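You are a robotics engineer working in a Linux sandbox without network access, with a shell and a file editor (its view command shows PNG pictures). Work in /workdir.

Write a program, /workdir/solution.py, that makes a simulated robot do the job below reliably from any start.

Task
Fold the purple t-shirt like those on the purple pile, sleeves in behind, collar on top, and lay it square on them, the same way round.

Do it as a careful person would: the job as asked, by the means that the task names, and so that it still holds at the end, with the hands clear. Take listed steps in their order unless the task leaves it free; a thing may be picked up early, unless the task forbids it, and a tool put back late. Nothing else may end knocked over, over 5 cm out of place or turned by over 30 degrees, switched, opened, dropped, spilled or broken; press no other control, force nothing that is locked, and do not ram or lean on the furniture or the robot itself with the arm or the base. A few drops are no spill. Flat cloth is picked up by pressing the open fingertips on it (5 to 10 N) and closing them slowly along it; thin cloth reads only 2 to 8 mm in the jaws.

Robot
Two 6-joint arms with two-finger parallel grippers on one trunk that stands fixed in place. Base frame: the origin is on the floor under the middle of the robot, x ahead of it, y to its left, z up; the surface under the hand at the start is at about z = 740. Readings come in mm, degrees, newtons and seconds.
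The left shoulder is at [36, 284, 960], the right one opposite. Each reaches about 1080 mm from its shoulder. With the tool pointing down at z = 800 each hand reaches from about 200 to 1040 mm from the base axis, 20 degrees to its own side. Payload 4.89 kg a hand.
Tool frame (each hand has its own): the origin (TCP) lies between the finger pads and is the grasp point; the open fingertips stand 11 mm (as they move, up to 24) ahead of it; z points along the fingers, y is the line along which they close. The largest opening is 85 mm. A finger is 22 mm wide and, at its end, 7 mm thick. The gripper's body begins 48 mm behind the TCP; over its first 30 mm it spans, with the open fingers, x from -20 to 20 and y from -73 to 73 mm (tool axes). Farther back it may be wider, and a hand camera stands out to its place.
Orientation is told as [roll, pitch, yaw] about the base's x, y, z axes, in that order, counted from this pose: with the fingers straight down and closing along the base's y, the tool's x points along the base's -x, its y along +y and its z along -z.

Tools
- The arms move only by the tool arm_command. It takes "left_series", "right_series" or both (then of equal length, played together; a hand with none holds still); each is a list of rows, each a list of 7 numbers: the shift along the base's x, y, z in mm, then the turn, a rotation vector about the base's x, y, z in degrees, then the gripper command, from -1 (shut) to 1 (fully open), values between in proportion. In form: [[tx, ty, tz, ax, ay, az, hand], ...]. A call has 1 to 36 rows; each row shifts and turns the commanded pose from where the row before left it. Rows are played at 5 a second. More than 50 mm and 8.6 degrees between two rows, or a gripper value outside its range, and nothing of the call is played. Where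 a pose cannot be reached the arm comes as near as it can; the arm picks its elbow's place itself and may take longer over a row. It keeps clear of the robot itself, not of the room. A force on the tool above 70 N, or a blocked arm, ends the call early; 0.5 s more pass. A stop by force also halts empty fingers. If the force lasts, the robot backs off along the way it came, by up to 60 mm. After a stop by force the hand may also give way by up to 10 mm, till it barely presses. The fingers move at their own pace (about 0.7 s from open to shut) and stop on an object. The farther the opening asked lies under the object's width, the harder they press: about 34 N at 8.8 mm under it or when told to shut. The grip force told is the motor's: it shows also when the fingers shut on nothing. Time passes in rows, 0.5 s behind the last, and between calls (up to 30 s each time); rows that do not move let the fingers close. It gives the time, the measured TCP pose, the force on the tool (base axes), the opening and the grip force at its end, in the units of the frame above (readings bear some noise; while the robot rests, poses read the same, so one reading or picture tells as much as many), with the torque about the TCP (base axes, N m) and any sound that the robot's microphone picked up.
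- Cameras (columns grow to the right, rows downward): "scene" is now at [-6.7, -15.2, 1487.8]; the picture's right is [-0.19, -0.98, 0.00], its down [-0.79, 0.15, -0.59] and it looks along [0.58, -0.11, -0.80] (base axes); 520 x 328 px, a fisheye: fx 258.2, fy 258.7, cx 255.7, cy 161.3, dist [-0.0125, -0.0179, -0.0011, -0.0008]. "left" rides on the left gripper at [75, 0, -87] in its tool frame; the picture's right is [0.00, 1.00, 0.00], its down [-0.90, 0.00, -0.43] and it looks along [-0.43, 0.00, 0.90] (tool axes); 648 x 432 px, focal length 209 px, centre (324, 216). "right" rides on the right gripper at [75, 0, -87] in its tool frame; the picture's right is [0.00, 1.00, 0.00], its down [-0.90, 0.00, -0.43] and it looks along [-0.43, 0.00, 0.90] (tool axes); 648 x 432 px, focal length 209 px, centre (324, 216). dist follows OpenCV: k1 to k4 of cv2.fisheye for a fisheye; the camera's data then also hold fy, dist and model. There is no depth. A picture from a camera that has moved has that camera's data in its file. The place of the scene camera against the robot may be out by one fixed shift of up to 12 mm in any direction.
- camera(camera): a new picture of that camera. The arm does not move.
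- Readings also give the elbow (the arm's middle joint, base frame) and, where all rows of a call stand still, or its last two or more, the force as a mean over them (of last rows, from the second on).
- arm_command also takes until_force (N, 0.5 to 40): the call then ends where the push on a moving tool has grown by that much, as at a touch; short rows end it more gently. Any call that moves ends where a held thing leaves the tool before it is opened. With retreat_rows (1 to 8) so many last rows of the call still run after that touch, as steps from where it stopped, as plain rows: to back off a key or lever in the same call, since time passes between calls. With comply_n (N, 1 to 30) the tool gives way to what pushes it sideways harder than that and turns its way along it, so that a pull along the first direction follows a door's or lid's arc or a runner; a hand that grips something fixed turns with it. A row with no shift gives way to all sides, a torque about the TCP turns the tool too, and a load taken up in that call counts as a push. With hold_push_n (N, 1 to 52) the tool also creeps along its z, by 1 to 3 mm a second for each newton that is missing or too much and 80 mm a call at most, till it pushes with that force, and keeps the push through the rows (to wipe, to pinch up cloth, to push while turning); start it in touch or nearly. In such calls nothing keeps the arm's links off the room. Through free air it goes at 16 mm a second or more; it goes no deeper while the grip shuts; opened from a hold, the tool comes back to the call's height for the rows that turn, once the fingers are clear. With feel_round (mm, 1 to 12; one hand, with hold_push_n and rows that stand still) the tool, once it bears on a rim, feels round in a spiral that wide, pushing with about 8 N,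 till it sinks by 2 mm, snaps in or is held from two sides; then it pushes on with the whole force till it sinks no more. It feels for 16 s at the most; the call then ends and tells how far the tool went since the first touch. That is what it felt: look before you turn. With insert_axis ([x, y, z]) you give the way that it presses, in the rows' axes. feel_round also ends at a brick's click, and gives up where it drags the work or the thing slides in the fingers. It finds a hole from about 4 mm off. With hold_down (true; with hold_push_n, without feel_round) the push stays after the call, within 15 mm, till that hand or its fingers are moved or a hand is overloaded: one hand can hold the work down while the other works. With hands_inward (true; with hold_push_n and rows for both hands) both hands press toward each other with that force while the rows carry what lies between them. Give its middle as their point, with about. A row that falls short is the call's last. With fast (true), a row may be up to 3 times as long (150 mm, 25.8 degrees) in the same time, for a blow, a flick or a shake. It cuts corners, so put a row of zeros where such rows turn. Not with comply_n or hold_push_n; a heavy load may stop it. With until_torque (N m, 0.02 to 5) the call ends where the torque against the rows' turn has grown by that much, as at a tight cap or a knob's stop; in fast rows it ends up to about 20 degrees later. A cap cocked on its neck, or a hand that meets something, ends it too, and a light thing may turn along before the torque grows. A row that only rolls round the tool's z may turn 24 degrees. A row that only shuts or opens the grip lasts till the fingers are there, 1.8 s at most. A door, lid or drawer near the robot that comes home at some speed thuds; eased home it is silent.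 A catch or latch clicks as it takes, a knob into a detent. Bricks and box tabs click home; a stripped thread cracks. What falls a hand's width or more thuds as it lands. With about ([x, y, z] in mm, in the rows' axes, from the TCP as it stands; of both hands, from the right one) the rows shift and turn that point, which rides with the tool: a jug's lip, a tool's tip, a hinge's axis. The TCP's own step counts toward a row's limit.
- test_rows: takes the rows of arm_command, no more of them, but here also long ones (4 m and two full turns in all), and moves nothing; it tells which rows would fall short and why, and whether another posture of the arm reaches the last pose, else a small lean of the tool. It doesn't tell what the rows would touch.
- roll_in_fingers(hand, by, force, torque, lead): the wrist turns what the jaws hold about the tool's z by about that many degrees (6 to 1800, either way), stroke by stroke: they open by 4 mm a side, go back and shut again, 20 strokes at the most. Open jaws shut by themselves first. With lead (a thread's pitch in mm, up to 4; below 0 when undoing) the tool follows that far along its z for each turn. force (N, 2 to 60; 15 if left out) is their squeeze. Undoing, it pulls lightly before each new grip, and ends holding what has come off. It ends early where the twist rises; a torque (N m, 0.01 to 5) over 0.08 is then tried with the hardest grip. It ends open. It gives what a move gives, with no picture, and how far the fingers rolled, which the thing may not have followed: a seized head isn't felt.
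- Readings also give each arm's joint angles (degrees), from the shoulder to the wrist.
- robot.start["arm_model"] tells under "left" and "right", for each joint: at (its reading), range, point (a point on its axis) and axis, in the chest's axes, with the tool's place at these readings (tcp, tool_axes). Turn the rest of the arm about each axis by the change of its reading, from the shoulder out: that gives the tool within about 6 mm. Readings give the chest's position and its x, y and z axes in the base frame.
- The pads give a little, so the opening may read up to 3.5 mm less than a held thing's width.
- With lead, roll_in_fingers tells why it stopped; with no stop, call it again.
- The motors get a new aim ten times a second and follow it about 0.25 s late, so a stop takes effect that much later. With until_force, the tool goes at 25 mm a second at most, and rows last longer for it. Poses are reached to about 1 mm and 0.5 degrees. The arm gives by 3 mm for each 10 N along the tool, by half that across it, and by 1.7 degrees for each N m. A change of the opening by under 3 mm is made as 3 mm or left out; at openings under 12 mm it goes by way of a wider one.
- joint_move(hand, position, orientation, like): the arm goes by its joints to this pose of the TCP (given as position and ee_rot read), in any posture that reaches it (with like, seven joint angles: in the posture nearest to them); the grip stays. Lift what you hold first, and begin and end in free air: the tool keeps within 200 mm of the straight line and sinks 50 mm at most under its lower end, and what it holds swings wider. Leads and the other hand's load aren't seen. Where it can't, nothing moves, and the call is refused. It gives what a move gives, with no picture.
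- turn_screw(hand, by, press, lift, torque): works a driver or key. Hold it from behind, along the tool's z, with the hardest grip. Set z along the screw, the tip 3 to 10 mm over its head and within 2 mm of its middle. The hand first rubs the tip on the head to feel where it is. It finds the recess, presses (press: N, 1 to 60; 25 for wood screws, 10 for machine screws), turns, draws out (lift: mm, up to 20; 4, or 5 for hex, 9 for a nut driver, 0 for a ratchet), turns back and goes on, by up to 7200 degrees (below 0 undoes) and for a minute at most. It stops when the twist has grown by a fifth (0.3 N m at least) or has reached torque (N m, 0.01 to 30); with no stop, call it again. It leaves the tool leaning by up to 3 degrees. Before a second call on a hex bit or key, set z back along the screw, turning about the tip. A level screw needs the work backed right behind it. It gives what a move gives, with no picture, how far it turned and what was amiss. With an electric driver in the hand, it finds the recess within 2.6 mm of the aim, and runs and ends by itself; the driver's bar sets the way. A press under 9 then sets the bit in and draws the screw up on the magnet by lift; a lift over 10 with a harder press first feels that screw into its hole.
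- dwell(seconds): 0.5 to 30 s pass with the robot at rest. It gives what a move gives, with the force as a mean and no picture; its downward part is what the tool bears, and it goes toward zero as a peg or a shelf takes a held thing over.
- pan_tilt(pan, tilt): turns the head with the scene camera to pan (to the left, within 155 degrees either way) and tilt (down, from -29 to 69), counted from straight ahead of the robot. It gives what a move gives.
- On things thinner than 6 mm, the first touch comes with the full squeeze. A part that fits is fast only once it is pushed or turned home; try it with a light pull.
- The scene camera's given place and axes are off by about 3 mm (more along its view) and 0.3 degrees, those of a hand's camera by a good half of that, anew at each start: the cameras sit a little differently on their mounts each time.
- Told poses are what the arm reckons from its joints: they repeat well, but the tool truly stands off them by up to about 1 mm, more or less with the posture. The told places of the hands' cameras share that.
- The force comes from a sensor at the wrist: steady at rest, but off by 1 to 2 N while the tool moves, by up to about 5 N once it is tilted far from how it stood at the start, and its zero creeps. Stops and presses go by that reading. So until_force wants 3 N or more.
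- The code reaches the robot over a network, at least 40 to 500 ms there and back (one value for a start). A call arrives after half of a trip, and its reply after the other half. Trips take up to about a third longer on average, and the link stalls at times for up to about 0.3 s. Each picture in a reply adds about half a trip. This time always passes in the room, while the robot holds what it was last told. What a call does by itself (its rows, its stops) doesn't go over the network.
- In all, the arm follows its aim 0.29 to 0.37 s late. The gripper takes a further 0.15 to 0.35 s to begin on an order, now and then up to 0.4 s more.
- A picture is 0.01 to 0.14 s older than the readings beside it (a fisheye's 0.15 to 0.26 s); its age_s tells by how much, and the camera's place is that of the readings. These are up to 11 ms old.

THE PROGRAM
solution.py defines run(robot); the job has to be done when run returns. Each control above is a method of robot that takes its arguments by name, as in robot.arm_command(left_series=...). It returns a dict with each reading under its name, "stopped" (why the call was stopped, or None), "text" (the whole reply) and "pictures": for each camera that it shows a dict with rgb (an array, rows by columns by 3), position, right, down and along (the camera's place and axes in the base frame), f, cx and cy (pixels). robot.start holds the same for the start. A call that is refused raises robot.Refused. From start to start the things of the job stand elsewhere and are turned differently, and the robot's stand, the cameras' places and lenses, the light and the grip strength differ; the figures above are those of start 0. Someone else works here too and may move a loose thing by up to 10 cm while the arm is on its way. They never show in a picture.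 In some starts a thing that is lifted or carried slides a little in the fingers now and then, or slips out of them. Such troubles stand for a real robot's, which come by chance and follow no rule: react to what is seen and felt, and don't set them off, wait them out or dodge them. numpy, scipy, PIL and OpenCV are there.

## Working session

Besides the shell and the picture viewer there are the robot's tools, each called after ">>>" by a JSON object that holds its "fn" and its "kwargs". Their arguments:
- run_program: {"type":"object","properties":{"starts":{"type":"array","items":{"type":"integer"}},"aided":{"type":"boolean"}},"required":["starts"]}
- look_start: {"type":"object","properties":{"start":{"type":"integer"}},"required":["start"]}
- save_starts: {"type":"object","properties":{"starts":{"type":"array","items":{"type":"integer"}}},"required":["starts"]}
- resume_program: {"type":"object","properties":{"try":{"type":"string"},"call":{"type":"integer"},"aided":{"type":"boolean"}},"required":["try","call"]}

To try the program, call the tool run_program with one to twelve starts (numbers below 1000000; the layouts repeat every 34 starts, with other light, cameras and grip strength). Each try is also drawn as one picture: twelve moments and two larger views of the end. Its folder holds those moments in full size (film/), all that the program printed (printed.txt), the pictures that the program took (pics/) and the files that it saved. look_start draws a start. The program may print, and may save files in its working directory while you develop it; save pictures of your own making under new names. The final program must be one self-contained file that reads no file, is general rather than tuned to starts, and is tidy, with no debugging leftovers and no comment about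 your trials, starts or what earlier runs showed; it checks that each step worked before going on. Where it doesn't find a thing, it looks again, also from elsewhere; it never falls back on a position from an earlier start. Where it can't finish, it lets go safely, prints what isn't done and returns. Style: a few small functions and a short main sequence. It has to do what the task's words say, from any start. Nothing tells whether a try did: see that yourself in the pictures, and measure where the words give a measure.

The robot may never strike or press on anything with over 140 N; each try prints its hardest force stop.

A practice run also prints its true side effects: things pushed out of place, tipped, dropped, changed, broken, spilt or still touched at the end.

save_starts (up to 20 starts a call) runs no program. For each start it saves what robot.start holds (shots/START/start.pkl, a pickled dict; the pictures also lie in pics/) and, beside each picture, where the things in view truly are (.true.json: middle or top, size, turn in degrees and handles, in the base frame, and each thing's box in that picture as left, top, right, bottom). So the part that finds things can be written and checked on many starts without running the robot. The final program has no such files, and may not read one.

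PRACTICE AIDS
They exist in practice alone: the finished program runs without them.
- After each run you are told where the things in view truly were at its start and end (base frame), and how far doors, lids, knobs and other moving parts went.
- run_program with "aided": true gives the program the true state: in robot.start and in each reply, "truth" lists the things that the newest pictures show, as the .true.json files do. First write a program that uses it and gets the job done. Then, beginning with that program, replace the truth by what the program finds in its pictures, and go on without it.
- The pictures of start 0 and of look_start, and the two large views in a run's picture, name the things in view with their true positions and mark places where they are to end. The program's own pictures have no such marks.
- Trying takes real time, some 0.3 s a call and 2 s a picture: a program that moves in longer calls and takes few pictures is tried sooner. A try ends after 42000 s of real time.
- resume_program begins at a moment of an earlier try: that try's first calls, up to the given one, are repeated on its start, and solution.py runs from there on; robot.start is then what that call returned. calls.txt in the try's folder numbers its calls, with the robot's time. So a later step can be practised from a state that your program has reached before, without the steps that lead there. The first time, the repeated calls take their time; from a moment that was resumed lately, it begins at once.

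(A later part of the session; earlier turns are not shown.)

View /tmp/m.png

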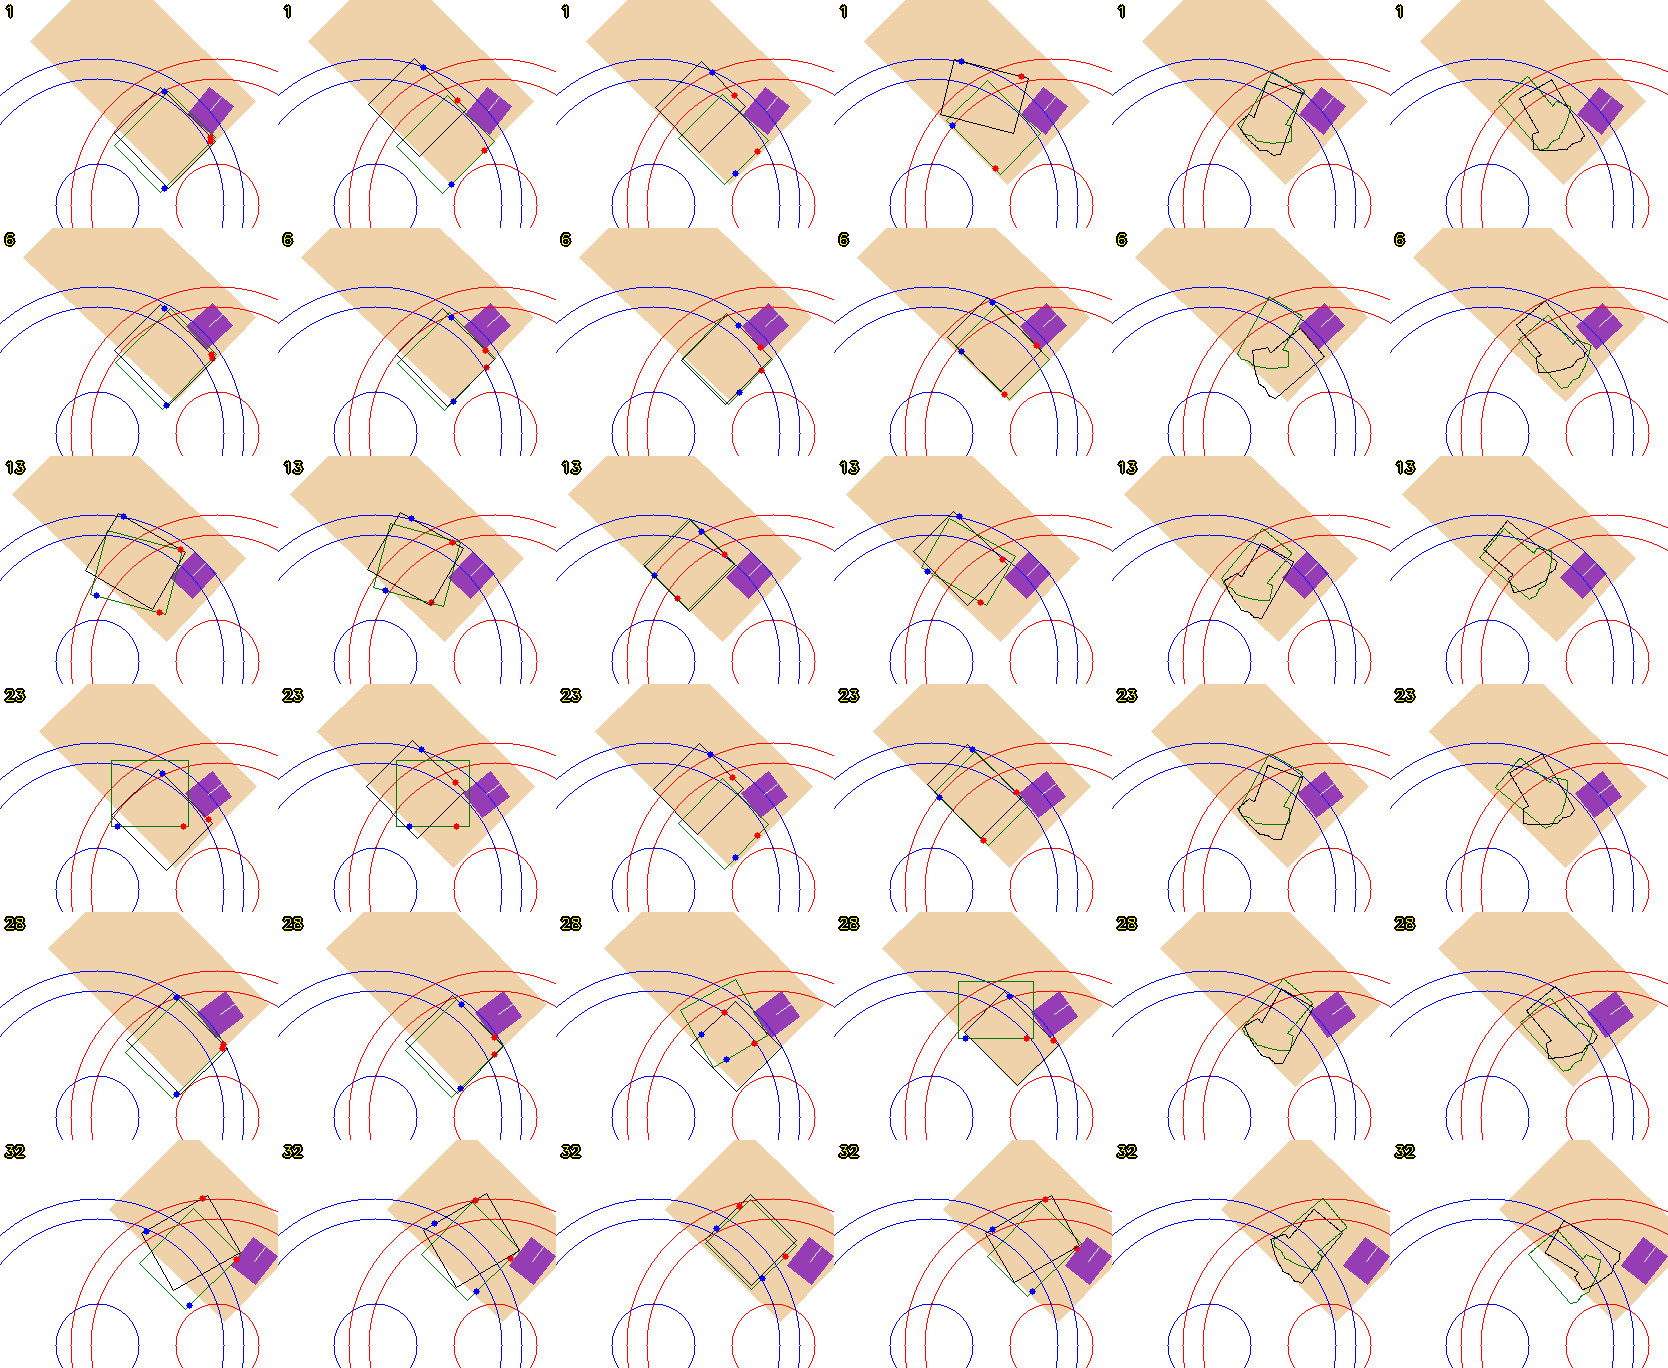

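```bash
cd /workdir; ls; ls src dev; wc -l src/*.py dev/*.py
```

```text
dev
mock
pics
runs
shots
solution.py
src
start0
dev:
cal.py
cal2.py
dry.py
e1.py
e2.py
e3.py
e4.py
e5.py
fits.py
hm.py
layouts.pkl
layouts.py
ld.py
lib.py
looks.py
mk.py
mont.py
old
ov.py
ov2.py
ov3.py
piles.py
pinches.py
plans.py
rows.py
seq.py
sol_008.py
sol_012.py
sol_013.py
sol_016.py
speed.py
starts.py
sub.py
tail.py
top.py
zoom.py

src:
a_head.py
b_see.py
c_shirt.py
d_arms.py
e_plan.py
f_steps.py
g_spread.py
h_fold.py
i_main.py
    86 src/a_head.py
   131 src/b_see.py
   170 src/c_shirt.py
   183 src/d_arms.py
   132 src/e_plan.py
   142 src/f_steps.py
   115 src/g_spread.py
   199 src/h_fold.py
    55 src/i_main.py
    17 dev/cal.py
    18 dev/cal2.py
    31 dev/dry.py
    18 dev/e1.py
    22 dev/e2.py
    44 dev/e3.py
   175 dev/e4.py
    18 dev/e5.py
    23 dev/fits.py
    30 dev/hm.py
    23 dev/layouts.py
    10 dev/ld.py
    83 dev/lib.py
    12 dev/looks.py
     9 dev/mk.py
    18 dev/mont.py
    51 dev/ov.py
    17 dev/ov2.py
    23 dev/ov3.py
    11 dev/piles.py
    35 dev/pinches.py
    30 dev/plans.py
     6 dev/rows.py
    14 dev/seq.py
   940 dev/sol_008.py
  1063 dev/sol_012.py
  1219 dev/sol_013.py
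  1248 dev/sol_016.py
    14 dev/speed.py
    13 dev/starts.py
     8 dev/sub.py
    48 dev/tail.py
    26 dev/top.py
    16 dev/zoom.py
  6546 total
```

```bash
cd /workdir; cat src/h_fold.py src/i_main.py
```

```text
# ---------------------------------------------------------------- folding

ONE_LAYER = 2.5


def side_grips(sight, frame, side, leeway):
    """The pinches at the shoulder's and the hem's end of a side's fold line; None if that side is not ready."""
    neck_part, hem_part = stretch((430, -30), (500, 125), side), stretch((-5, 60), (130, 180), side)
    neck, hem = sight.settle(frame, NECK, 20), sight.settle(frame, hem_part, 5)
    line = FOLD_LINE * side
    shoulder = neck.place((sight.edge(neck, 0, line) - 17, line))
    corner = hem.place((-sight.edge(hem, 180, -line), line))
    faults = np.array([(1 - sight.follows(neck, neck_part)) / 0.35, (1 - sight.follows(hem, hem_part)) / 0.4,
                       np.linalg.norm(neck.own(corner) - (0, line)) / 35, abs(neck.own(sight.chest.place(MOON))[1]) / 22,
                       sight.creases(Box(frame.place((280, 65 * side)), frame.heading, 200, 130)) / 0.05,
                       sight.creases(Box(frame.place((250, 0)), frame.heading, 260, 240)) / 0.2])
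    say("side", side, faults.round(2))
    if faults.max() < leeway:
        return faults.mean(), (Grip(shoulder, neck.axes()[1], 28), scoop(corner, hem.axes()[0], 40))
    return None


def fold_line(bench, sight, frame, leeway):
    """The side that is best fit for folding, and the hands' grips on it, the shoulder's first; None if neither is."""
    found = []
    for side in (1, -1) if sight.chest and sight.area > 115000 else ():
        ready = side_grips(sight, frame, side, leeway)
        for hands in (HANDS, HANDS[::-1]) if ready else ():
            grips = dict(zip(hands, ready[1]))
            spots = [grips[hand].spot for hand in HANDS]
            awkward = pair_strain(*spots) + bench.near_wall(*spots) / 2 + bench.drawback(hands[0], [side])
            if awkward < TOO_AWKWARD:
                found.append((awkward + 10 * ready[0], side, grips))
    return min(found, key=lambda entry: entry[0])[1:] if found else None


def fold_first_side(arms, bench, side, grips):
    """Hangs the shirt from a fold line and lays it face down, so that the side beyond the line ends up on top."""
    least, place = bench.plans[next(iter(grips)), side]
    say("plan", least, place, side, list(grips))
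    length = np.linalg.norm(np.subtract(*(grip.spot for grip in grips.values()))) - V["slack1"]
    path = [({hand: place.place((a, b * side)) for hand, a in zip(grips, (16 + length, 16))}, height, lean)
            for b, height, lean in ((270, 420, 0), (270, 420, 0), (265, 355, 0), (-35, 65, 0.6), (-FOLD_LINE, 12, 1))]
    turn = swing(*(path[0][0][hand] for hand in HANDS)) - swing(*(grips[hand].spot for hand in HANDS))
    pinch(arms, grips, turn=turn)
    _, (hand, grip) = grips.items()
    say("hem reads", arms.reply[hand + "_opening"])
    if hand not in arms.holding(ONE_LAYER):
        release(arms, [hand], grip.opening)
        pinch(arms, {hand: Grip(grip.spot + 10 * grip.inward, grip.inward, grip.opening + 24)}, turn=turn, beside=grips)
        say("hem reads now", arms.reply[hand + "_opening"])
    carry(arms, arms.to(arms.spots(), 150),
          *(arms.to(spots, height, turn, 35 * lean * side * place.axes()[1]) for spots, height, lean in path), step=42)
    release(arms, HANDS, 24)
    return place


def crease_of(sight, place, side):
    """The first side's crease, from the hem's end on."""
    own = place.own(sight.outline)
    edge = own[(own[:, 0] > 40) & (own[:, 0] < 400) & (own[:, 1] * side < -30)]
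    if len(edge) < 30:
        raise Trouble("the shirt does not lie as it was laid")
    slope, offset = np.polyfit(*edge.T, 1)
    say("crease", round(slope, 3), round(offset), "bent", np.std(edge[:, 1] - slope * edge[:, 0]).round(1))
    if np.std(edge[:, 1] - slope * edge[:, 0]) > 9:
        raise Trouble("the first side is not folded straight")
    crease = Box(place.place((0, offset)), place.heading + bearing((1, slope)))
    return crease._replace(centre=crease.place((-np.median([sight.edge(crease, 180, -b * side) for b in (60, 110, 160)]), 0)))


def fold_second_side(arms, bench, place, side):
    """Takes the open side by the sleeve and at the hem and turns it over on to the back."""
    sight = look(arms, bench, place.place((230, 50 * side)))
    crease = crease_of(sight, place, side)
    neck = sight.settle(crease._replace(centre=crease.place((0, FOLD_LINE * side))), stretch((430, -80), (500, 130), side), 50)
    middle = crease.own(neck.place(NAPE))[1] * side
    hem = -sight.edge(crease, 180, -230 * side)
    seam = sight.edge(crease, 90 * side, -(hem + 22) * side)
    tip = sight.nearest(neck.place((390, 330 * side)))
    say("second: middle", middle.round(), "neck", crease.own(neck.place(NAPE)).round(), round(sight.follows(neck, NECK), 2), "seam", round(seam), "hem", round(hem), "tip", neck.own(tip).round())
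    if (abs(middle - FOLD_LINE) > V["first_tol"] or abs(seam - FOLD_LINE - HEM_CORNER[1]) > 1.7 * V["first_tol"]
            or abs(hem) > 1.3 * V["first_tol"] or np.linalg.norm(neck.own(tip) * (1, side) - SLEEVE_TIP) > 80):
        raise Trouble("the open side does not lie flat")
    width = np.clip(2 * middle, *V["width"])
    line = crease._replace(centre=crease.place((0, width * side)))
    grips = [sight.grip(tip, 34), scoop(crease.place((hem + 22, seam * side)), -side * crease.axes()[1], 30)]
    starts = line.own([grip.spot for grip in grips])
    ends = line.own([neck.place((346, 227 * side)), grips[1].spot + 15 * grips[1].inward]) * (1, -1) + np.outer(V["back2"], (0, side))
    hands = min((HANDS, HANDS[::-1]), key=lambda order: sum(pair_strain(*line.place(own)[::SIDE[order[0]]]) for own in (starts, ends)))
    say("grips", hands, starts.round().ravel(), ends.round().ravel())
    pinch(arms, dict(zip(hands, grips)))
    radii = np.abs(ends[:, 1]) + 10
    carry(arms, *(arms.to(dict(zip(hands, line.place(starts + (ends - starts) * part))), 10 + rise * radii, 0, V["tilt2"] * lean * side * line.axes()[1])
                  for part, rise, lean in ((0.12, 0.6, 0), (0.48, 0.9, 0.3), (0.85, 0.6, 0.7), (1, 0.2, 1), (1, 0.03, 1))), step=25)
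    release(arms, HANDS, 24)
    return crease._replace(centre=crease.place((0, width / 2 * side)))


def fold_in_half(arms, bench, place):
    """Takes the strip by its shoulders and turns them over on to the hem; gives where the packet lies."""
    sight = look(arms, bench, place.place((230, 0)), 8)
    box = sight.box(place.heading, 455, 205)
    widths = [sight.edge(box, 90, -a) + sight.edge(box, -90, a) for a in (-200, -100, 0, 100, 170)]
    say("strip", box, "out", box.outside(sight.outline).max().round(), "off", place.own(box.centre), "widths", np.round(widths))
    if abs(box.length - 460) > 40 or np.abs(np.subtract(widths, 207)).max() > V["strip_tol"]:
        raise Trouble("the sides are not folded straight")
    strip = Box(box.place((-box.length / 2, 0)), box.heading)
    offsets = {hand: -SIDE[hand] * CORNER for hand in HANDS}
    slide = min(SLIDES, key=lambda slide: bench.halving(lambda *own: strip.place(own), slide))
    shoulders = {hand: sight.edge(strip, 0, b) for hand, b in offsets.items()}
    say("slide", slide, bench.halving(lambda *own: strip.place(own), slide), shoulders)
    pinch(arms, {hand: scoop(strip.place((shoulders[hand] - V["in3"], b)), -strip.axes()[0], 38, V["dip3"]) for hand, b in offsets.items()}, 10, 9)
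    carry(arms, *(arms.to({hand: strip.place((shoulders[hand] + a, b)) for hand, b in offsets.items()}, height)
                  for a, height in ((-28, 70), (slide - 33, 75), (slide - 98, 155), (slide - 220, 180))), step=32)
    hem = hem_of(arms, bench, Box(strip.place((slide, 0)), strip.heading))
    carry(arms, *(arms.to({hand: hem.place((V["land3"] + 455 - shoulders[hand] + a, b)) for hand, b in offsets.items()}, height, 0, V["tilt3"] * lean * hem.axes()[0])
                  for a, height, lean in ((70, 140, 0.4), (15, 70, 0.8), (0, 20, 1))), step=28)
    release(arms, HANDS, V["rel3"], -V["brush"] * hem.axes()[0] if V["brush"] else None)
    return Box(hem.place((115, 0)), hem.heading + 180)


def hem_of(arms, bench, expected):
    """The middle of the strip's hem, as the hands' cameras see it while they hold the other end."""
    sight = sight_of([arms.picture(hand) for hand in HANDS], bench, expected.centre, 8)
    if sight:
        end = -np.mean([sight.edge(expected, 180, b) for b in (-65, 0, 65)])
        own = expected.own(sight.points)
        crosswise = own[(own[:, 0] > end + 15) & (own[:, 0] < end + 80), 1]
        say("hem", end, np.percentile(crosswise, (1, 99)) if len(crosswise) else None)
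        if abs(end) < 60 and len(crosswise):
            return expected._replace(centre=expected.place((end, np.percentile(crosswise, (1, 99)).mean())))
    return expected


def measure_pile(arms, bench):
    """The pile from straight above, with the right hand's camera."""
    arms.move({"right": overhead("right", bench.pile.centre + (0, 30), 250)})
    bench.note_pile(find_pile(arms.picture("right"), bench.pile.centre, 150))
    say("pile", bench.pile)
    return bench.pile


def faults_of(sight, box):
    """How a folded shirt falls short of filling the box like those on the pile; nothing if it does not."""
    if not sight.chest:
        return ["its print is not on top"]
    moon = box.own(sight.chest.place(MOON))
    out, creases, turn = box.outside(sight.outline).max(), sight.creases(Box(box.place((-25, 0)), box.heading, 150, 170)), wrap(sight.chest.heading - box.heading)
    say("faults: moon", moon.round(), "turn", round(turn), "out", round(out), "creases", round(creases, 3))
    checks = {"its collar is not in the middle": abs(moon[0] + 57) > 28 or abs(moon[1]) > 24, "it lies askew": abs(turn) > 14,
              "a part sticks out": out > 15, "it is not smooth": creases > 0.15}
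    return [fault for fault, found in checks.items() if found]


def lay_on_pile(arms, bench, place):
    """Looks the packet over, and takes it to the pile if it is fit for it."""
    sight = look(arms, bench, place.centre, 14)
    packet = sight.box(place.heading, *PACKET_SIZE)
    faults = faults_of(sight, packet)
    say("packet", packet, faults)
    if np.abs(np.subtract(packet[2:], PACKET_SIZE)).max() > V["packet_tol"] or not sight.chest:
        raise Trouble("the shirt is not folded square")
    move_packet(arms, sight, packet, 0, measure_pile(arms, bench))


def move_packet(arms, sight, packet, level, pile):
    """Takes the packet by all the layers at its two upper corners and lays it on the pile, its fold first."""
    opening = V["open4"]
    corners = {hand: np.array([sight.edge(packet, 0, SIDE[hand] * CORNER), SIDE[hand] * CORNER]) for hand in HANDS}
    say("corners", corners)
    turn = wrap(pile.heading - packet.heading)
    pinch(arms, {hand: scoop(packet.place(own), -packet.axes()[0], opening, V["dip4"]) for hand, own in corners.items()}, level + 14, 10)
    held = {hand: own - (opening - 4, 0) for hand, own in corners.items()}
    depth = packet.length - opening + 4
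    carry(arms, *(arms.to({hand: packet.place(own - (part * depth, 0)) for hand, own in held.items()}, level + rise * depth)
                  for part, rise in ((0.15, 0.65), (0.7, 1.1), (0.85, 1.55))), step=30)
    stops = [arms.to({hand: pile.place(own + (V["land4"] - part * depth, 0)) for hand, own in held.items()}, PILE_HEIGHT + 16 + rise * depth,
                     turn, -V["tilt4"] * lean * pile.axes()[0])
             for part, rise, lean in ((1.08, 1.3, 0), (1.08, 1.3, 0), (1.05, 0.95, 0), (0.7, 0.8, 0), (0.3, 0.45, 0.5), (0.08, 0.18, 1), (0, 0, 1))]
    carry(arms, stops[0], step=35)
    arms.picture("scene")
    carry(arms, *stops[1:], step=25)
    release(arms, HANDS, V["rel4"], V["brush"] * pile.axes()[0] if V["brush"] else None)


def faults_on_pile(arms, bench):
    sight = sight_of(pictures_from_above(arms, bench.pile.centre), bench, bench.pile.centre, PILE_HEIGHT + 12, on_pile=True)
    return faults_of(sight, Box(bench.pile.centre, bench.pile.heading, *np.add(PACKET_SIZE, 10))) if sight else ["it is not there"]


def take_off_pile(arms, bench):
    """Picks the shirt off the pile by its middle, to begin again; gives where it then lies."""
    hand = min(HANDS, key=lambda hand: strain(hand, bench.pile.centre))
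    stand_back(arms, [other for other in HANDS if other != hand])
    pinch(arms, {hand: Grip(bench.pile.centre, bench.pile.axes()[0])}, PILE_HEIGHT + 25, 5)
    return lay_strip(arms, bench, hand, 440)


# ---------------------------------------------------------------- the job

def persist(step, arms, *arguments):
    """Does a step, looking and pinching anew if a pinch catches nothing."""
    for _ in range(2):
        try:
            return step(arms, *arguments)
        except Missed:
            say("missed")
            V["in3"] += 7
            release(arms, HANDS)
    return step(arms, *arguments)


def do_job(arms, bench):
    centre, mishaps = locate(arms, bench), 0
    for attempt in range(V["tries"]):
        sight = look(arms, bench, centre)
        frame, centre = sight.fit(), sight.centre
        say("LOOK", attempt, "area", sight.area, "print", sight.print_area, "support", round(sight.support(frame)), frame)
        line = mishaps < 2 and fold_line(bench, sight, frame, np.interp(attempt, V["relax"], [1, 1.6]))
        if late(V['cap'] + 900 * bool(line)):
            break
        try:
            if not line:
                centre, mishaps = spread_once(arms, bench, sight, frame, mishaps // 2), 0
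                continue
            place, mishaps = fold_first_side(arms, bench, *line), 0
            place = persist(fold_second_side, arms, bench, place, line[0])
            V["in3"] = 0
            place = persist(fold_in_half, arms, bench, place)
            persist(lay_on_pile, arms, bench, place)
            faults = faults_on_pile(arms, bench)
            say("END", faults)
            extra(arms, bench)
            if faults and V["redo"] and not late(V['cap']):
                centre = take_off_pile(arms, bench)
                continue
            stand_back(arms, HANDS)
            return
        except Trouble as trouble:
            say("TROUBLE", trouble)
            mishaps += 1
            let_go(arms, bench)
    raise GiveUp("the shirt could not be folded")


def run(robot):
    arms = Arms(robot)
    try:
        do_job(arms, survey(arms))
    except GiveUp as reason:
        print("Not done:", reason)
```

```bash
cd /workdir; cat src/a_head.py src/b_see.py src/c_shirt.py
```

```text
"""Spread out the crumpled t-shirt, fold it like those on the pile and lay it on them."""
import itertools
from collections import namedtuple

import cv2
import numpy as np
from scipy import ndimage
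from scipy.optimize import least_squares
from scipy.spatial import cKDTree
from scipy.spatial.transform import Rotation

HANDS = ("left", "right")
TABLE_Z = 740.0
PILE_HEIGHT = 41.0
FOLDED_SIZE = (215.0, 200.0)
FOLDED_PRINT = (-62.0, 20.0)
PACKET_SIZE = (234.0, 207.0)


class Trouble(Exception):
    """A step has failed; the shirt has to be put down and looked at again."""


class Missed(Trouble):
    """A pinch has caught nothing, and the shirt lies as it did."""


class GiveUp(Exception):
    """The job cannot be finished."""


# ---------------------------------------------------------------- plane geometry

def unit(v):
    return np.asarray(v, float) / (np.linalg.norm(v, axis=-1, keepdims=True) + 1e-9)


def along(degrees):
    return np.array([np.cos(np.radians(degrees)), np.sin(np.radians(degrees))])


def bearing(v):
    return np.degrees(np.arctan2(v[1], v[0]))


def across(v):
    return np.asarray(v)[..., ::-1] * (-1, 1)


def wrap(degrees, period=360.0):
    return (degrees + period / 2) % period - period / 2


class Box(namedtuple("Box", "centre heading length width", defaults=(0, 0))):
    """A rectangle in the plane. Its own coordinates run along the heading and to the left of it."""

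    def axes(self):
        return np.array([along(self.heading), along(self.heading + 90)])

    def place(self, own):
        return self.centre + np.asarray(own, float) @ self.axes()

    def own(self, points):
        return (np.asarray(points, float)[..., :2] - self.centre) @ self.axes().T

    def outside(self, points):
        """Signed distance of points from the outline, negative within."""
        over = np.abs(self.own(points)) - (self.length / 2, self.width / 2)
        return np.linalg.norm(np.maximum(over, 0), axis=-1) + np.minimum(over.max(-1), 0)

    def corners(self):
        return self.place(np.array([[1, 1], [1, -1], [-1, -1], [-1, 1]]) * (self.length / 2, self.width / 2))


def box_round(points):
    """The smallest rectangle round the points, headed along its longer side."""
    centre, (a, b), angle = cv2.minAreaRect(np.asarray(points, np.float32))
    return Box(np.array(centre), angle + (0 if a >= b else 90), max(a, b), min(a, b))


def snug(box, outline):
    """The rectangle near the box whose sides follow the outline best, whatever sticks out here and there."""
    numbers = least_squares(lambda p: Box(p[:2], *p[2:]).outside(outline), [*box.centre, *box[1:]],
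                            loss="cauchy", f_scale=5).x
    return Box(numbers[:2], *numbers[2:])


# ---------------------------------------------------------------- pictures

def project(picture, points):
    """Pixels of base-frame points; those out of view land far outside the picture."""
    axes = np.array([picture["right"], picture["down"], picture["along"]], np.float32)
    x, y, z = np.moveaxis((points - np.asarray(picture["position"], np.float32)) @ axes.T, -1, 0)
    if picture.get("model") == "fisheye":
        radius = np.hypot(x, y) + 1e-6
        angle = np.arctan2(radius, z)
        scale = angle * np.polyval([*picture["dist"][::-1], 1.0], angle ** 2) / radius
        scale = np.where(angle < 1.0, scale, 1e4)
    else:
        scale = np.where(z > 1, 1 / np.maximum(z, 1), 1e4)
    u = picture["cx"] + picture["f"] * x * scale
    v = picture["cy"] + picture.get("fy", picture["f"]) * y * scale
    return np.stack([u - 0.5, v - 0.5], -1).astype(np.float32)


def colours(rgb):
    """Redness, yellowness and brightness as logarithms; the first two hardly change with the light."""
    red, green, blue = np.moveaxis(np.log(rgb.astype(np.float32) + 6), -1, 0)
    return red - green, green - blue, green


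def is_purple(rgb):
    redness, yellowness, _ = colours(rgb)
    return (yellowness < -0.13) & (redness > 0.03) & (rgb[..., 2] > 22)


def disc(radius):
    size = 2 * max(1, round(radius)) + 1
    return cv2.getStructuringElement(cv2.MORPH_ELLIPSE, (size, size))


def morph(mask, operation, radius):
    return cv2.morphologyEx(mask.astype(np.uint8), operation, disc(radius)) > 0


def blobs(mask, least):
    """The connected parts of a mask that have at least so many pixels, the largest first."""
    count, labels, stats, _ = cv2.connectedComponentsWithStats(mask.astype(np.uint8))
    order = sorted(range(1, count), key=lambda i: -stats[i, cv2.CC_STAT_AREA])
    return [labels == i for i in order if stats[i, cv2.CC_STAT_AREA] >= least]


class Grid:
    """A level patch of the base frame as an image: columns run along x, rows along y."""

    def __init__(self, centre, half_size, step):
        self.step = step
        self.origin = np.asarray(centre, float) - half_size
        ticks = np.arange(0, 2 * half_size, step, dtype=np.float32)
        self.points = np.stack(np.meshgrid(ticks, ticks), -1) + self.origin.astype(np.float32)

    def view(self, picture, height):
        """The picture as it falls on the patch at that height; what is out of view is black."""
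        level = np.full(self.points.shape[:2] + (1,), height, np.float32)
        pixels = project(picture, np.concatenate([self.points, level], -1))
        return cv2.remap(np.ascontiguousarray(picture["rgb"]), pixels, None, cv2.INTER_LINEAR)

    def pixels(self, points):
        return (np.asarray(points) - self.origin) / self.step

    def outline(self, mask):
        contours, _ = cv2.findContours(mask.astype(np.uint8), cv2.RETR_EXTERNAL, cv2.CHAIN_APPROX_NONE)
        return max(contours, key=len)[:, 0] * self.step + self.origin

    def area(self, mask):
        return mask.sum() * self.step ** 2


def cloth_masks(rgb, step):
    """All the purple cloth in a top view, and the pale print on it."""
    purple = morph(is_purple(rgb), cv2.MORPH_OPEN, 1)
    if not purple.any():
        return purple, purple
    redness, _, brightness = colours(rgb)
    pale = (redness < np.median(redness[purple]) - 0.2) & (brightness > np.median(brightness[purple]) + 0.4)
    pale = morph(pale & ~purple & morph(purple, cv2.MORPH_CLOSE, 36 / step), cv2.MORPH_OPEN, 1)
    return morph(purple | pale, cv2.MORPH_CLOSE, 1), pale


def find_table(pictures):
    """The table top: the rectangle round all that has the colour of the wood beside the shirts."""
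    grid = Grid((900, 100), 1300, 6.0)
    top = np.zeros(grid.points.shape[:2], bool)
    for picture in pictures:
        rgb = cv2.GaussianBlur(grid.view(picture, TABLE_Z), (0, 0), 0.8)
        cloth = morph(is_purple(rgb), cv2.MORPH_OPEN, 3) & (np.linalg.norm(grid.points, axis=-1) < 1200)
        beside = morph(cloth, cv2.MORPH_DILATE, 12) & ~morph(cloth, cv2.MORPH_DILATE, 4) & (rgb[..., 0] > 30)
        if beside.sum() < 200:
            continue
        redness, yellowness, _ = colours(rgb)
        red, yellow = np.median(redness[beside]), np.median(yellowness[beside])
        wood = (np.abs(redness - red) < 0.09) & (np.abs(yellowness - yellow) < 0.3 * yellow)
        wood = morph(wood, cv2.MORPH_OPEN, 4)
        top |= sum((part for part in blobs(wood, 300) if (part & beside).any()), cloth)
    parts = blobs(morph(top, cv2.MORPH_CLOSE, 4), 3000)
    if not parts:
        return None
    rough = box_round(grid.outline(morph(parts[0], cv2.MORPH_OPEN, 8)))
    ends = []
    for own in rough.own(grid.points[parts[0]]).T:
        counts, edges = np.histogram(own, np.arange(own.min(), own.max() + 12, 12))
        full = np.flatnonzero(counts > 0.45 * np.percentile(counts, 70))
        ends.append((edges[full[0]], edges[full[-1] + 1]))
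    return Box(rough.place(np.mean(ends, 1)), rough.heading, *np.ptp(ends, axis=1))


def find_pile(picture, near, radius):
    """The top shirt of the pile, headed towards its collar: a purple rectangle with the print at one end."""
    grid = Grid(near, radius + 200, 3.0 if radius < 300 else 5.0)
    cloth, pale = cloth_masks(grid.view(picture, TABLE_Z + PILE_HEIGHT), grid.step)
    found = []
    for mark in blobs(morph(pale, cv2.MORPH_CLOSE, 20 / grid.step), 2500 / grid.step ** 2):
        middle = grid.points[mark & pale].mean(0)
        close = np.linalg.norm(grid.points - middle, axis=-1) < 260
        for heading in range(0, 360, 5):
            box = Box(Box(middle, heading).place(np.negative(FOLDED_PRINT)), heading, *FOLDED_SIZE)
            gaps = box.outside(grid.points[close])
            score = cloth[close][gaps < 0].mean() - cloth[close][(gaps > 10) & (gaps < 40)].mean()
            if score > 0.6 and np.linalg.norm(box.centre - near) < radius:
                found.append((score, box, mark))
    if not found:
        return None
    _, box, mark = max(found, key=lambda entry: entry[0])
    outline = grid.outline(max(blobs(cloth, 1), key=lambda part: (part & mark).sum()))
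    box = snug(box, outline[np.abs(box.outside(outline)) < 45])
    return box if np.abs(np.subtract(box[2:], FOLDED_SIZE)).max() < 50 else None



# ---------------------------------------------------------------- the shirt's shape

# The flat shirt, from the middle of its hem: along towards the collar, and to the side.
HEM_CORNER, ARMPIT, CUFF, SLEEVE_TIP, SLEEVE_TOP = (0, 166), (272, 167), (263, 208), (356, 260), (403, 197)
SHOULDER, NECK_SIDE, COLLAR_TIP, NAPE = (439, 135), (463, 72), (474, 54), (460, 0)
HALF_PATTERN = np.array([(0, 0), HEM_CORNER, ARMPIT, CUFF, SLEEVE_TIP, SLEEVE_TOP, SHOULDER, NECK_SIDE, COLLAR_TIP, NAPE], float)
# The print is a crescent: a disc less another, each given by its middle and its radius.
MOON, MOON_RADIUS, BITE, BITE_RADIUS = np.array([300.0, 0.0]), 56.0, np.array([300.0, -26.0]), 45.0
SPACING = 6.0

# A pinch: where, along which line, how far open, and by how many degrees the outer finger is held lower.
Grip = namedtuple("Grip", "spot inward opening dip", defaults=(40.0, 0.0))


def resample(polygon):
    """Evenly spaced points round a polygon, anticlockwise, and the outward normals there."""
    if cv2.contourArea(np.float32(polygon), True) < 0:
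        polygon = polygon[::-1]
    closed = np.vstack([polygon, polygon[:1]])
    walked = np.append(0, np.cumsum(np.linalg.norm(np.diff(closed, axis=0), axis=1)))
    points = np.stack([np.interp(np.arange(0, walked[-1], SPACING), walked, c) for c in closed.T], -1)
    return points, across(unit(np.roll(points, 2, 0) - np.roll(points, -2, 0)))


PATTERN, PATTERN_NORMALS = resample(np.vstack([HALF_PATTERN, HALF_PATTERN[-2:0:-1] * (1, -1)]))


def stretch(start, end, side=1):
    """The part of the pattern's edge within a rectangle of its own coordinates."""
    corners = np.multiply([start, end], (1, side))
    return ((PATTERN >= corners.min(0)) & (PATTERN <= corners.max(0))).all(1)


WHOLE, NECK = stretch((-5, -300), (500, 300)), stretch((430, -130), (500, 130))


def scoop(point, inward, opening, dip=0.0):
    """A pinch with one finger just off the edge, which takes all the layers there."""
    return Grip(point + (opening / 2 - 4) * inward, inward, opening, dip)


def chest_frame(grid, pale):
    """Where the flat shirt would lie, judged by its print alone; None if too little of that shows."""
    parts = blobs(pale, 2000 / grid.step ** 2)
    if not parts:
        return None
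    edge = resample(grid.outline(parts[0]))[0]

    def frame_at(x, y, heading):
        return Box(Box(np.array([x, y]), heading).place(-MOON), heading)

    def errors(numbers):
        own = frame_at(*numbers).own(edge)
        return np.maximum(np.linalg.norm(own - MOON, axis=1) - MOON_RADIUS, BITE_RADIUS - np.linalg.norm(own - BITE, axis=1)) + 1

    best = min((least_squares(errors, [*(edge.mean(0) - 20 * along(heading + 90)), heading], loss="cauchy", f_scale=3, max_nfev=25)
                for heading in range(0, 360, 45)), key=lambda result: result.cost)
    return frame_at(*best.x) if SPACING * np.sum(np.abs(best.fun) < 4) > 200 else None


class Sight:
    """The loose shirt as seen from above."""

    def __init__(self, grid, mask, pale, creased):
        self.points, self.creased = grid.points[mask], creased[mask]
        self.area, self.print_area = grid.area(mask), grid.area(pale & mask)
        self.centre = self.points.mean(0)
        self.chest = chest_frame(grid, pale & mask)
        self.outline, self.normals = resample(ndimage.gaussian_filter1d(grid.outline(mask), 1.5, axis=0, mode="wrap"))
        self.tree = cKDTree(np.hstack([self.outline, 18 * self.normals]))

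    def matches(self, frame):
        """For each point of the pattern laid at the frame: how well the outline follows it, and which point does."""
        gap, nearest = self.tree.query(np.hstack([frame.place(PATTERN), 18 * PATTERN_NORMALS @ frame.axes()]))
        return np.exp(-(gap / 11) ** 2), nearest

    def settle(self, frame, part=WHOLE, stiffness=0.5):
        """Nudges that part of the pattern on to the outline that it nearly follows; stiffness holds back its turn."""
        pivot = PATTERN[part].mean(0)
        for softness in (0.12, 0.12, 0.25, 0.25, 0.5, 0.5, 1, 1):
            quality, nearest = self.matches(frame)
            placed, normals = frame.place(PATTERN), self.normals[nearest]
            levers = np.column_stack([normals, (across(placed - frame.place(pivot)) * normals).sum(1) / 300])
            weighted = levers.T * part * quality ** softness
            errors = ((self.outline[nearest] - placed) * normals).sum(1)
            change = np.linalg.solve(weighted @ levers + np.diag([0.5, 0.5, stiffness]), weighted @ errors)
            heading = frame.heading + np.degrees(change[2] / 300)
            frame = Box(Box(frame.place(pivot) + change[:2], heading).place(-pivot), heading)
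        return frame

    def support(self, frame):
        """The length of outline that the pattern explains, less a share for the cloth that lies outside it."""
        quality, _ = self.matches(frame)
        polygon = np.float32(PATTERN[::2])
        stray = np.mean([cv2.pointPolygonTest(polygon, p, True) < -12 for p in frame.own(self.points[::97]).tolist()])
        return SPACING * quality.sum() - stray * self.area / 50

    def fit(self):
        """Where the flat pattern lies, judged by the print and by as much of the outline as shows."""
        if self.chest:
            turned = (Box(Box(self.chest.place(MOON), self.chest.heading + turn).place(-MOON), self.chest.heading + turn) for turn in (0, -7, 7))
            return max(map(self.settle, turned), key=self.support)
        guesses = []
        for heading in range(0, 360, 5):
            axes = Box(0, heading).axes()
            seen, known = np.nonzero(self.normals @ (PATTERN_NORMALS @ axes).T > 0.96)
            offsets = self.outline[seen] - PATTERN[known] @ axes - self.centre
            votes, *edges = np.histogram2d(*offsets.T, bins=100, range=[(-600, 600)] * 2)
            votes = cv2.GaussianBlur(votes, (0, 0), 0.7)
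            row, column = np.unravel_index(votes.argmax(), votes.shape)
            guesses.append((votes.max(), Box(self.centre + (edges[0][row] + 6, edges[1][column] + 6), heading)))
        guesses.sort(key=lambda guess: -guess[0])
        return max((self.settle(frame) for _, frame in guesses[:24]), key=self.support)

    def follows(self, frame, part):
        """The share of that part of the pattern's edge that shows in the outline."""
        return np.mean(self.matches(frame)[0][part] > 0.25)

    def creases(self, box):
        """The share of the cloth within the box that shows creases or edges."""
        return self.creased[box.outside(self.points) < 0].mean()

    def nearest(self, point):
        return self.outline[np.linalg.norm(self.outline - point, axis=1).argmin()]

    def grip(self, point, opening=40.0):
        """The pinch across the edge at a point of the outline."""
        return scoop(point, unit(self.points[np.linalg.norm(self.points - point, axis=1) < 45].mean(0) - point), opening)

    def edge(self, frame, direction, offset):
        """How far the cloth reaches from the frame's origin in a direction of its own, that far to the left of it."""
        own = Box(frame.centre, frame.heading + direction).own(self.points)
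        return own[np.abs(own[:, 1] - offset) < 6, 0].max(initial=-1000)

    def box(self, heading, length, width):
        """The rectangle of a folded shirt that should have about this heading and size."""
        return snug(Box(self.centre, heading, length, width), self.outline)


def crease_mask(rgb, plain):
    """Where the plain cloth in a top view is clearly lighter or darker than close by."""
    brightness = np.log(rgb.astype(np.float32).mean(-1) + 6)
    inner = morph(plain, cv2.MORPH_ERODE, 3).astype(np.float32)
    fine, coarse = (cv2.GaussianBlur(brightness * inner, (0, 0), blur) / (cv2.GaussianBlur(inner, (0, 0), blur) + 1e-6) for blur in (1.2, 4))
    return (np.abs(fine - coarse) > 0.035) & (inner > 0)


def sight_of(pictures, bench, centre, thickness, on_pile=False):
    """Joins hand-camera pictures into one view of the loose shirt; None if it is in none of them."""
    grid = Grid(centre, 560, 2.5)
    level = np.dstack([grid.points, np.full(grid.points.shape[:2], TABLE_Z + thickness, np.float32)])
    nearest = np.full(level.shape[:2], np.inf)
    cloth, pale, creased = np.zeros((3,) + nearest.shape, bool)
    for picture in pictures:
        column, row = np.moveaxis(project(picture, level), -1, 0)
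        clear = (np.abs(column - picture["cx"]) < picture["cx"] - 2) & (row > 1) & (row < picture["cy"] + 22)
        eye = np.asarray(picture["position"])
        over_pile = eye[:2] + (grid.points - eye[:2]) * (1 - PILE_HEIGHT / (eye[2] - TABLE_Z))
        clear &= on_pile | (np.minimum(bench.pile.outside(over_pile), bench.pile.outside(grid.points)) > 28)
        distance = np.where(clear, np.linalg.norm(grid.points - eye[:2], axis=-1), np.inf)
        better = distance < nearest
        rgb = grid.view(picture, TABLE_Z + thickness)
        masks = cloth_masks(rgb, grid.step)
        for merged, mask in zip((cloth, pale, creased), (*masks, crease_mask(rgb, is_purple(rgb) & masks[0] & ~masks[1]))):
            merged[better] = mask[better]
        nearest = np.minimum(nearest, distance)
    parts = blobs(cloth & (bench.table.outside(grid.points) < 25), 8000 / grid.step ** 2)
    return Sight(grid, ndimage.binary_fill_holes(parts[0]), pale, creased) if parts else None
```

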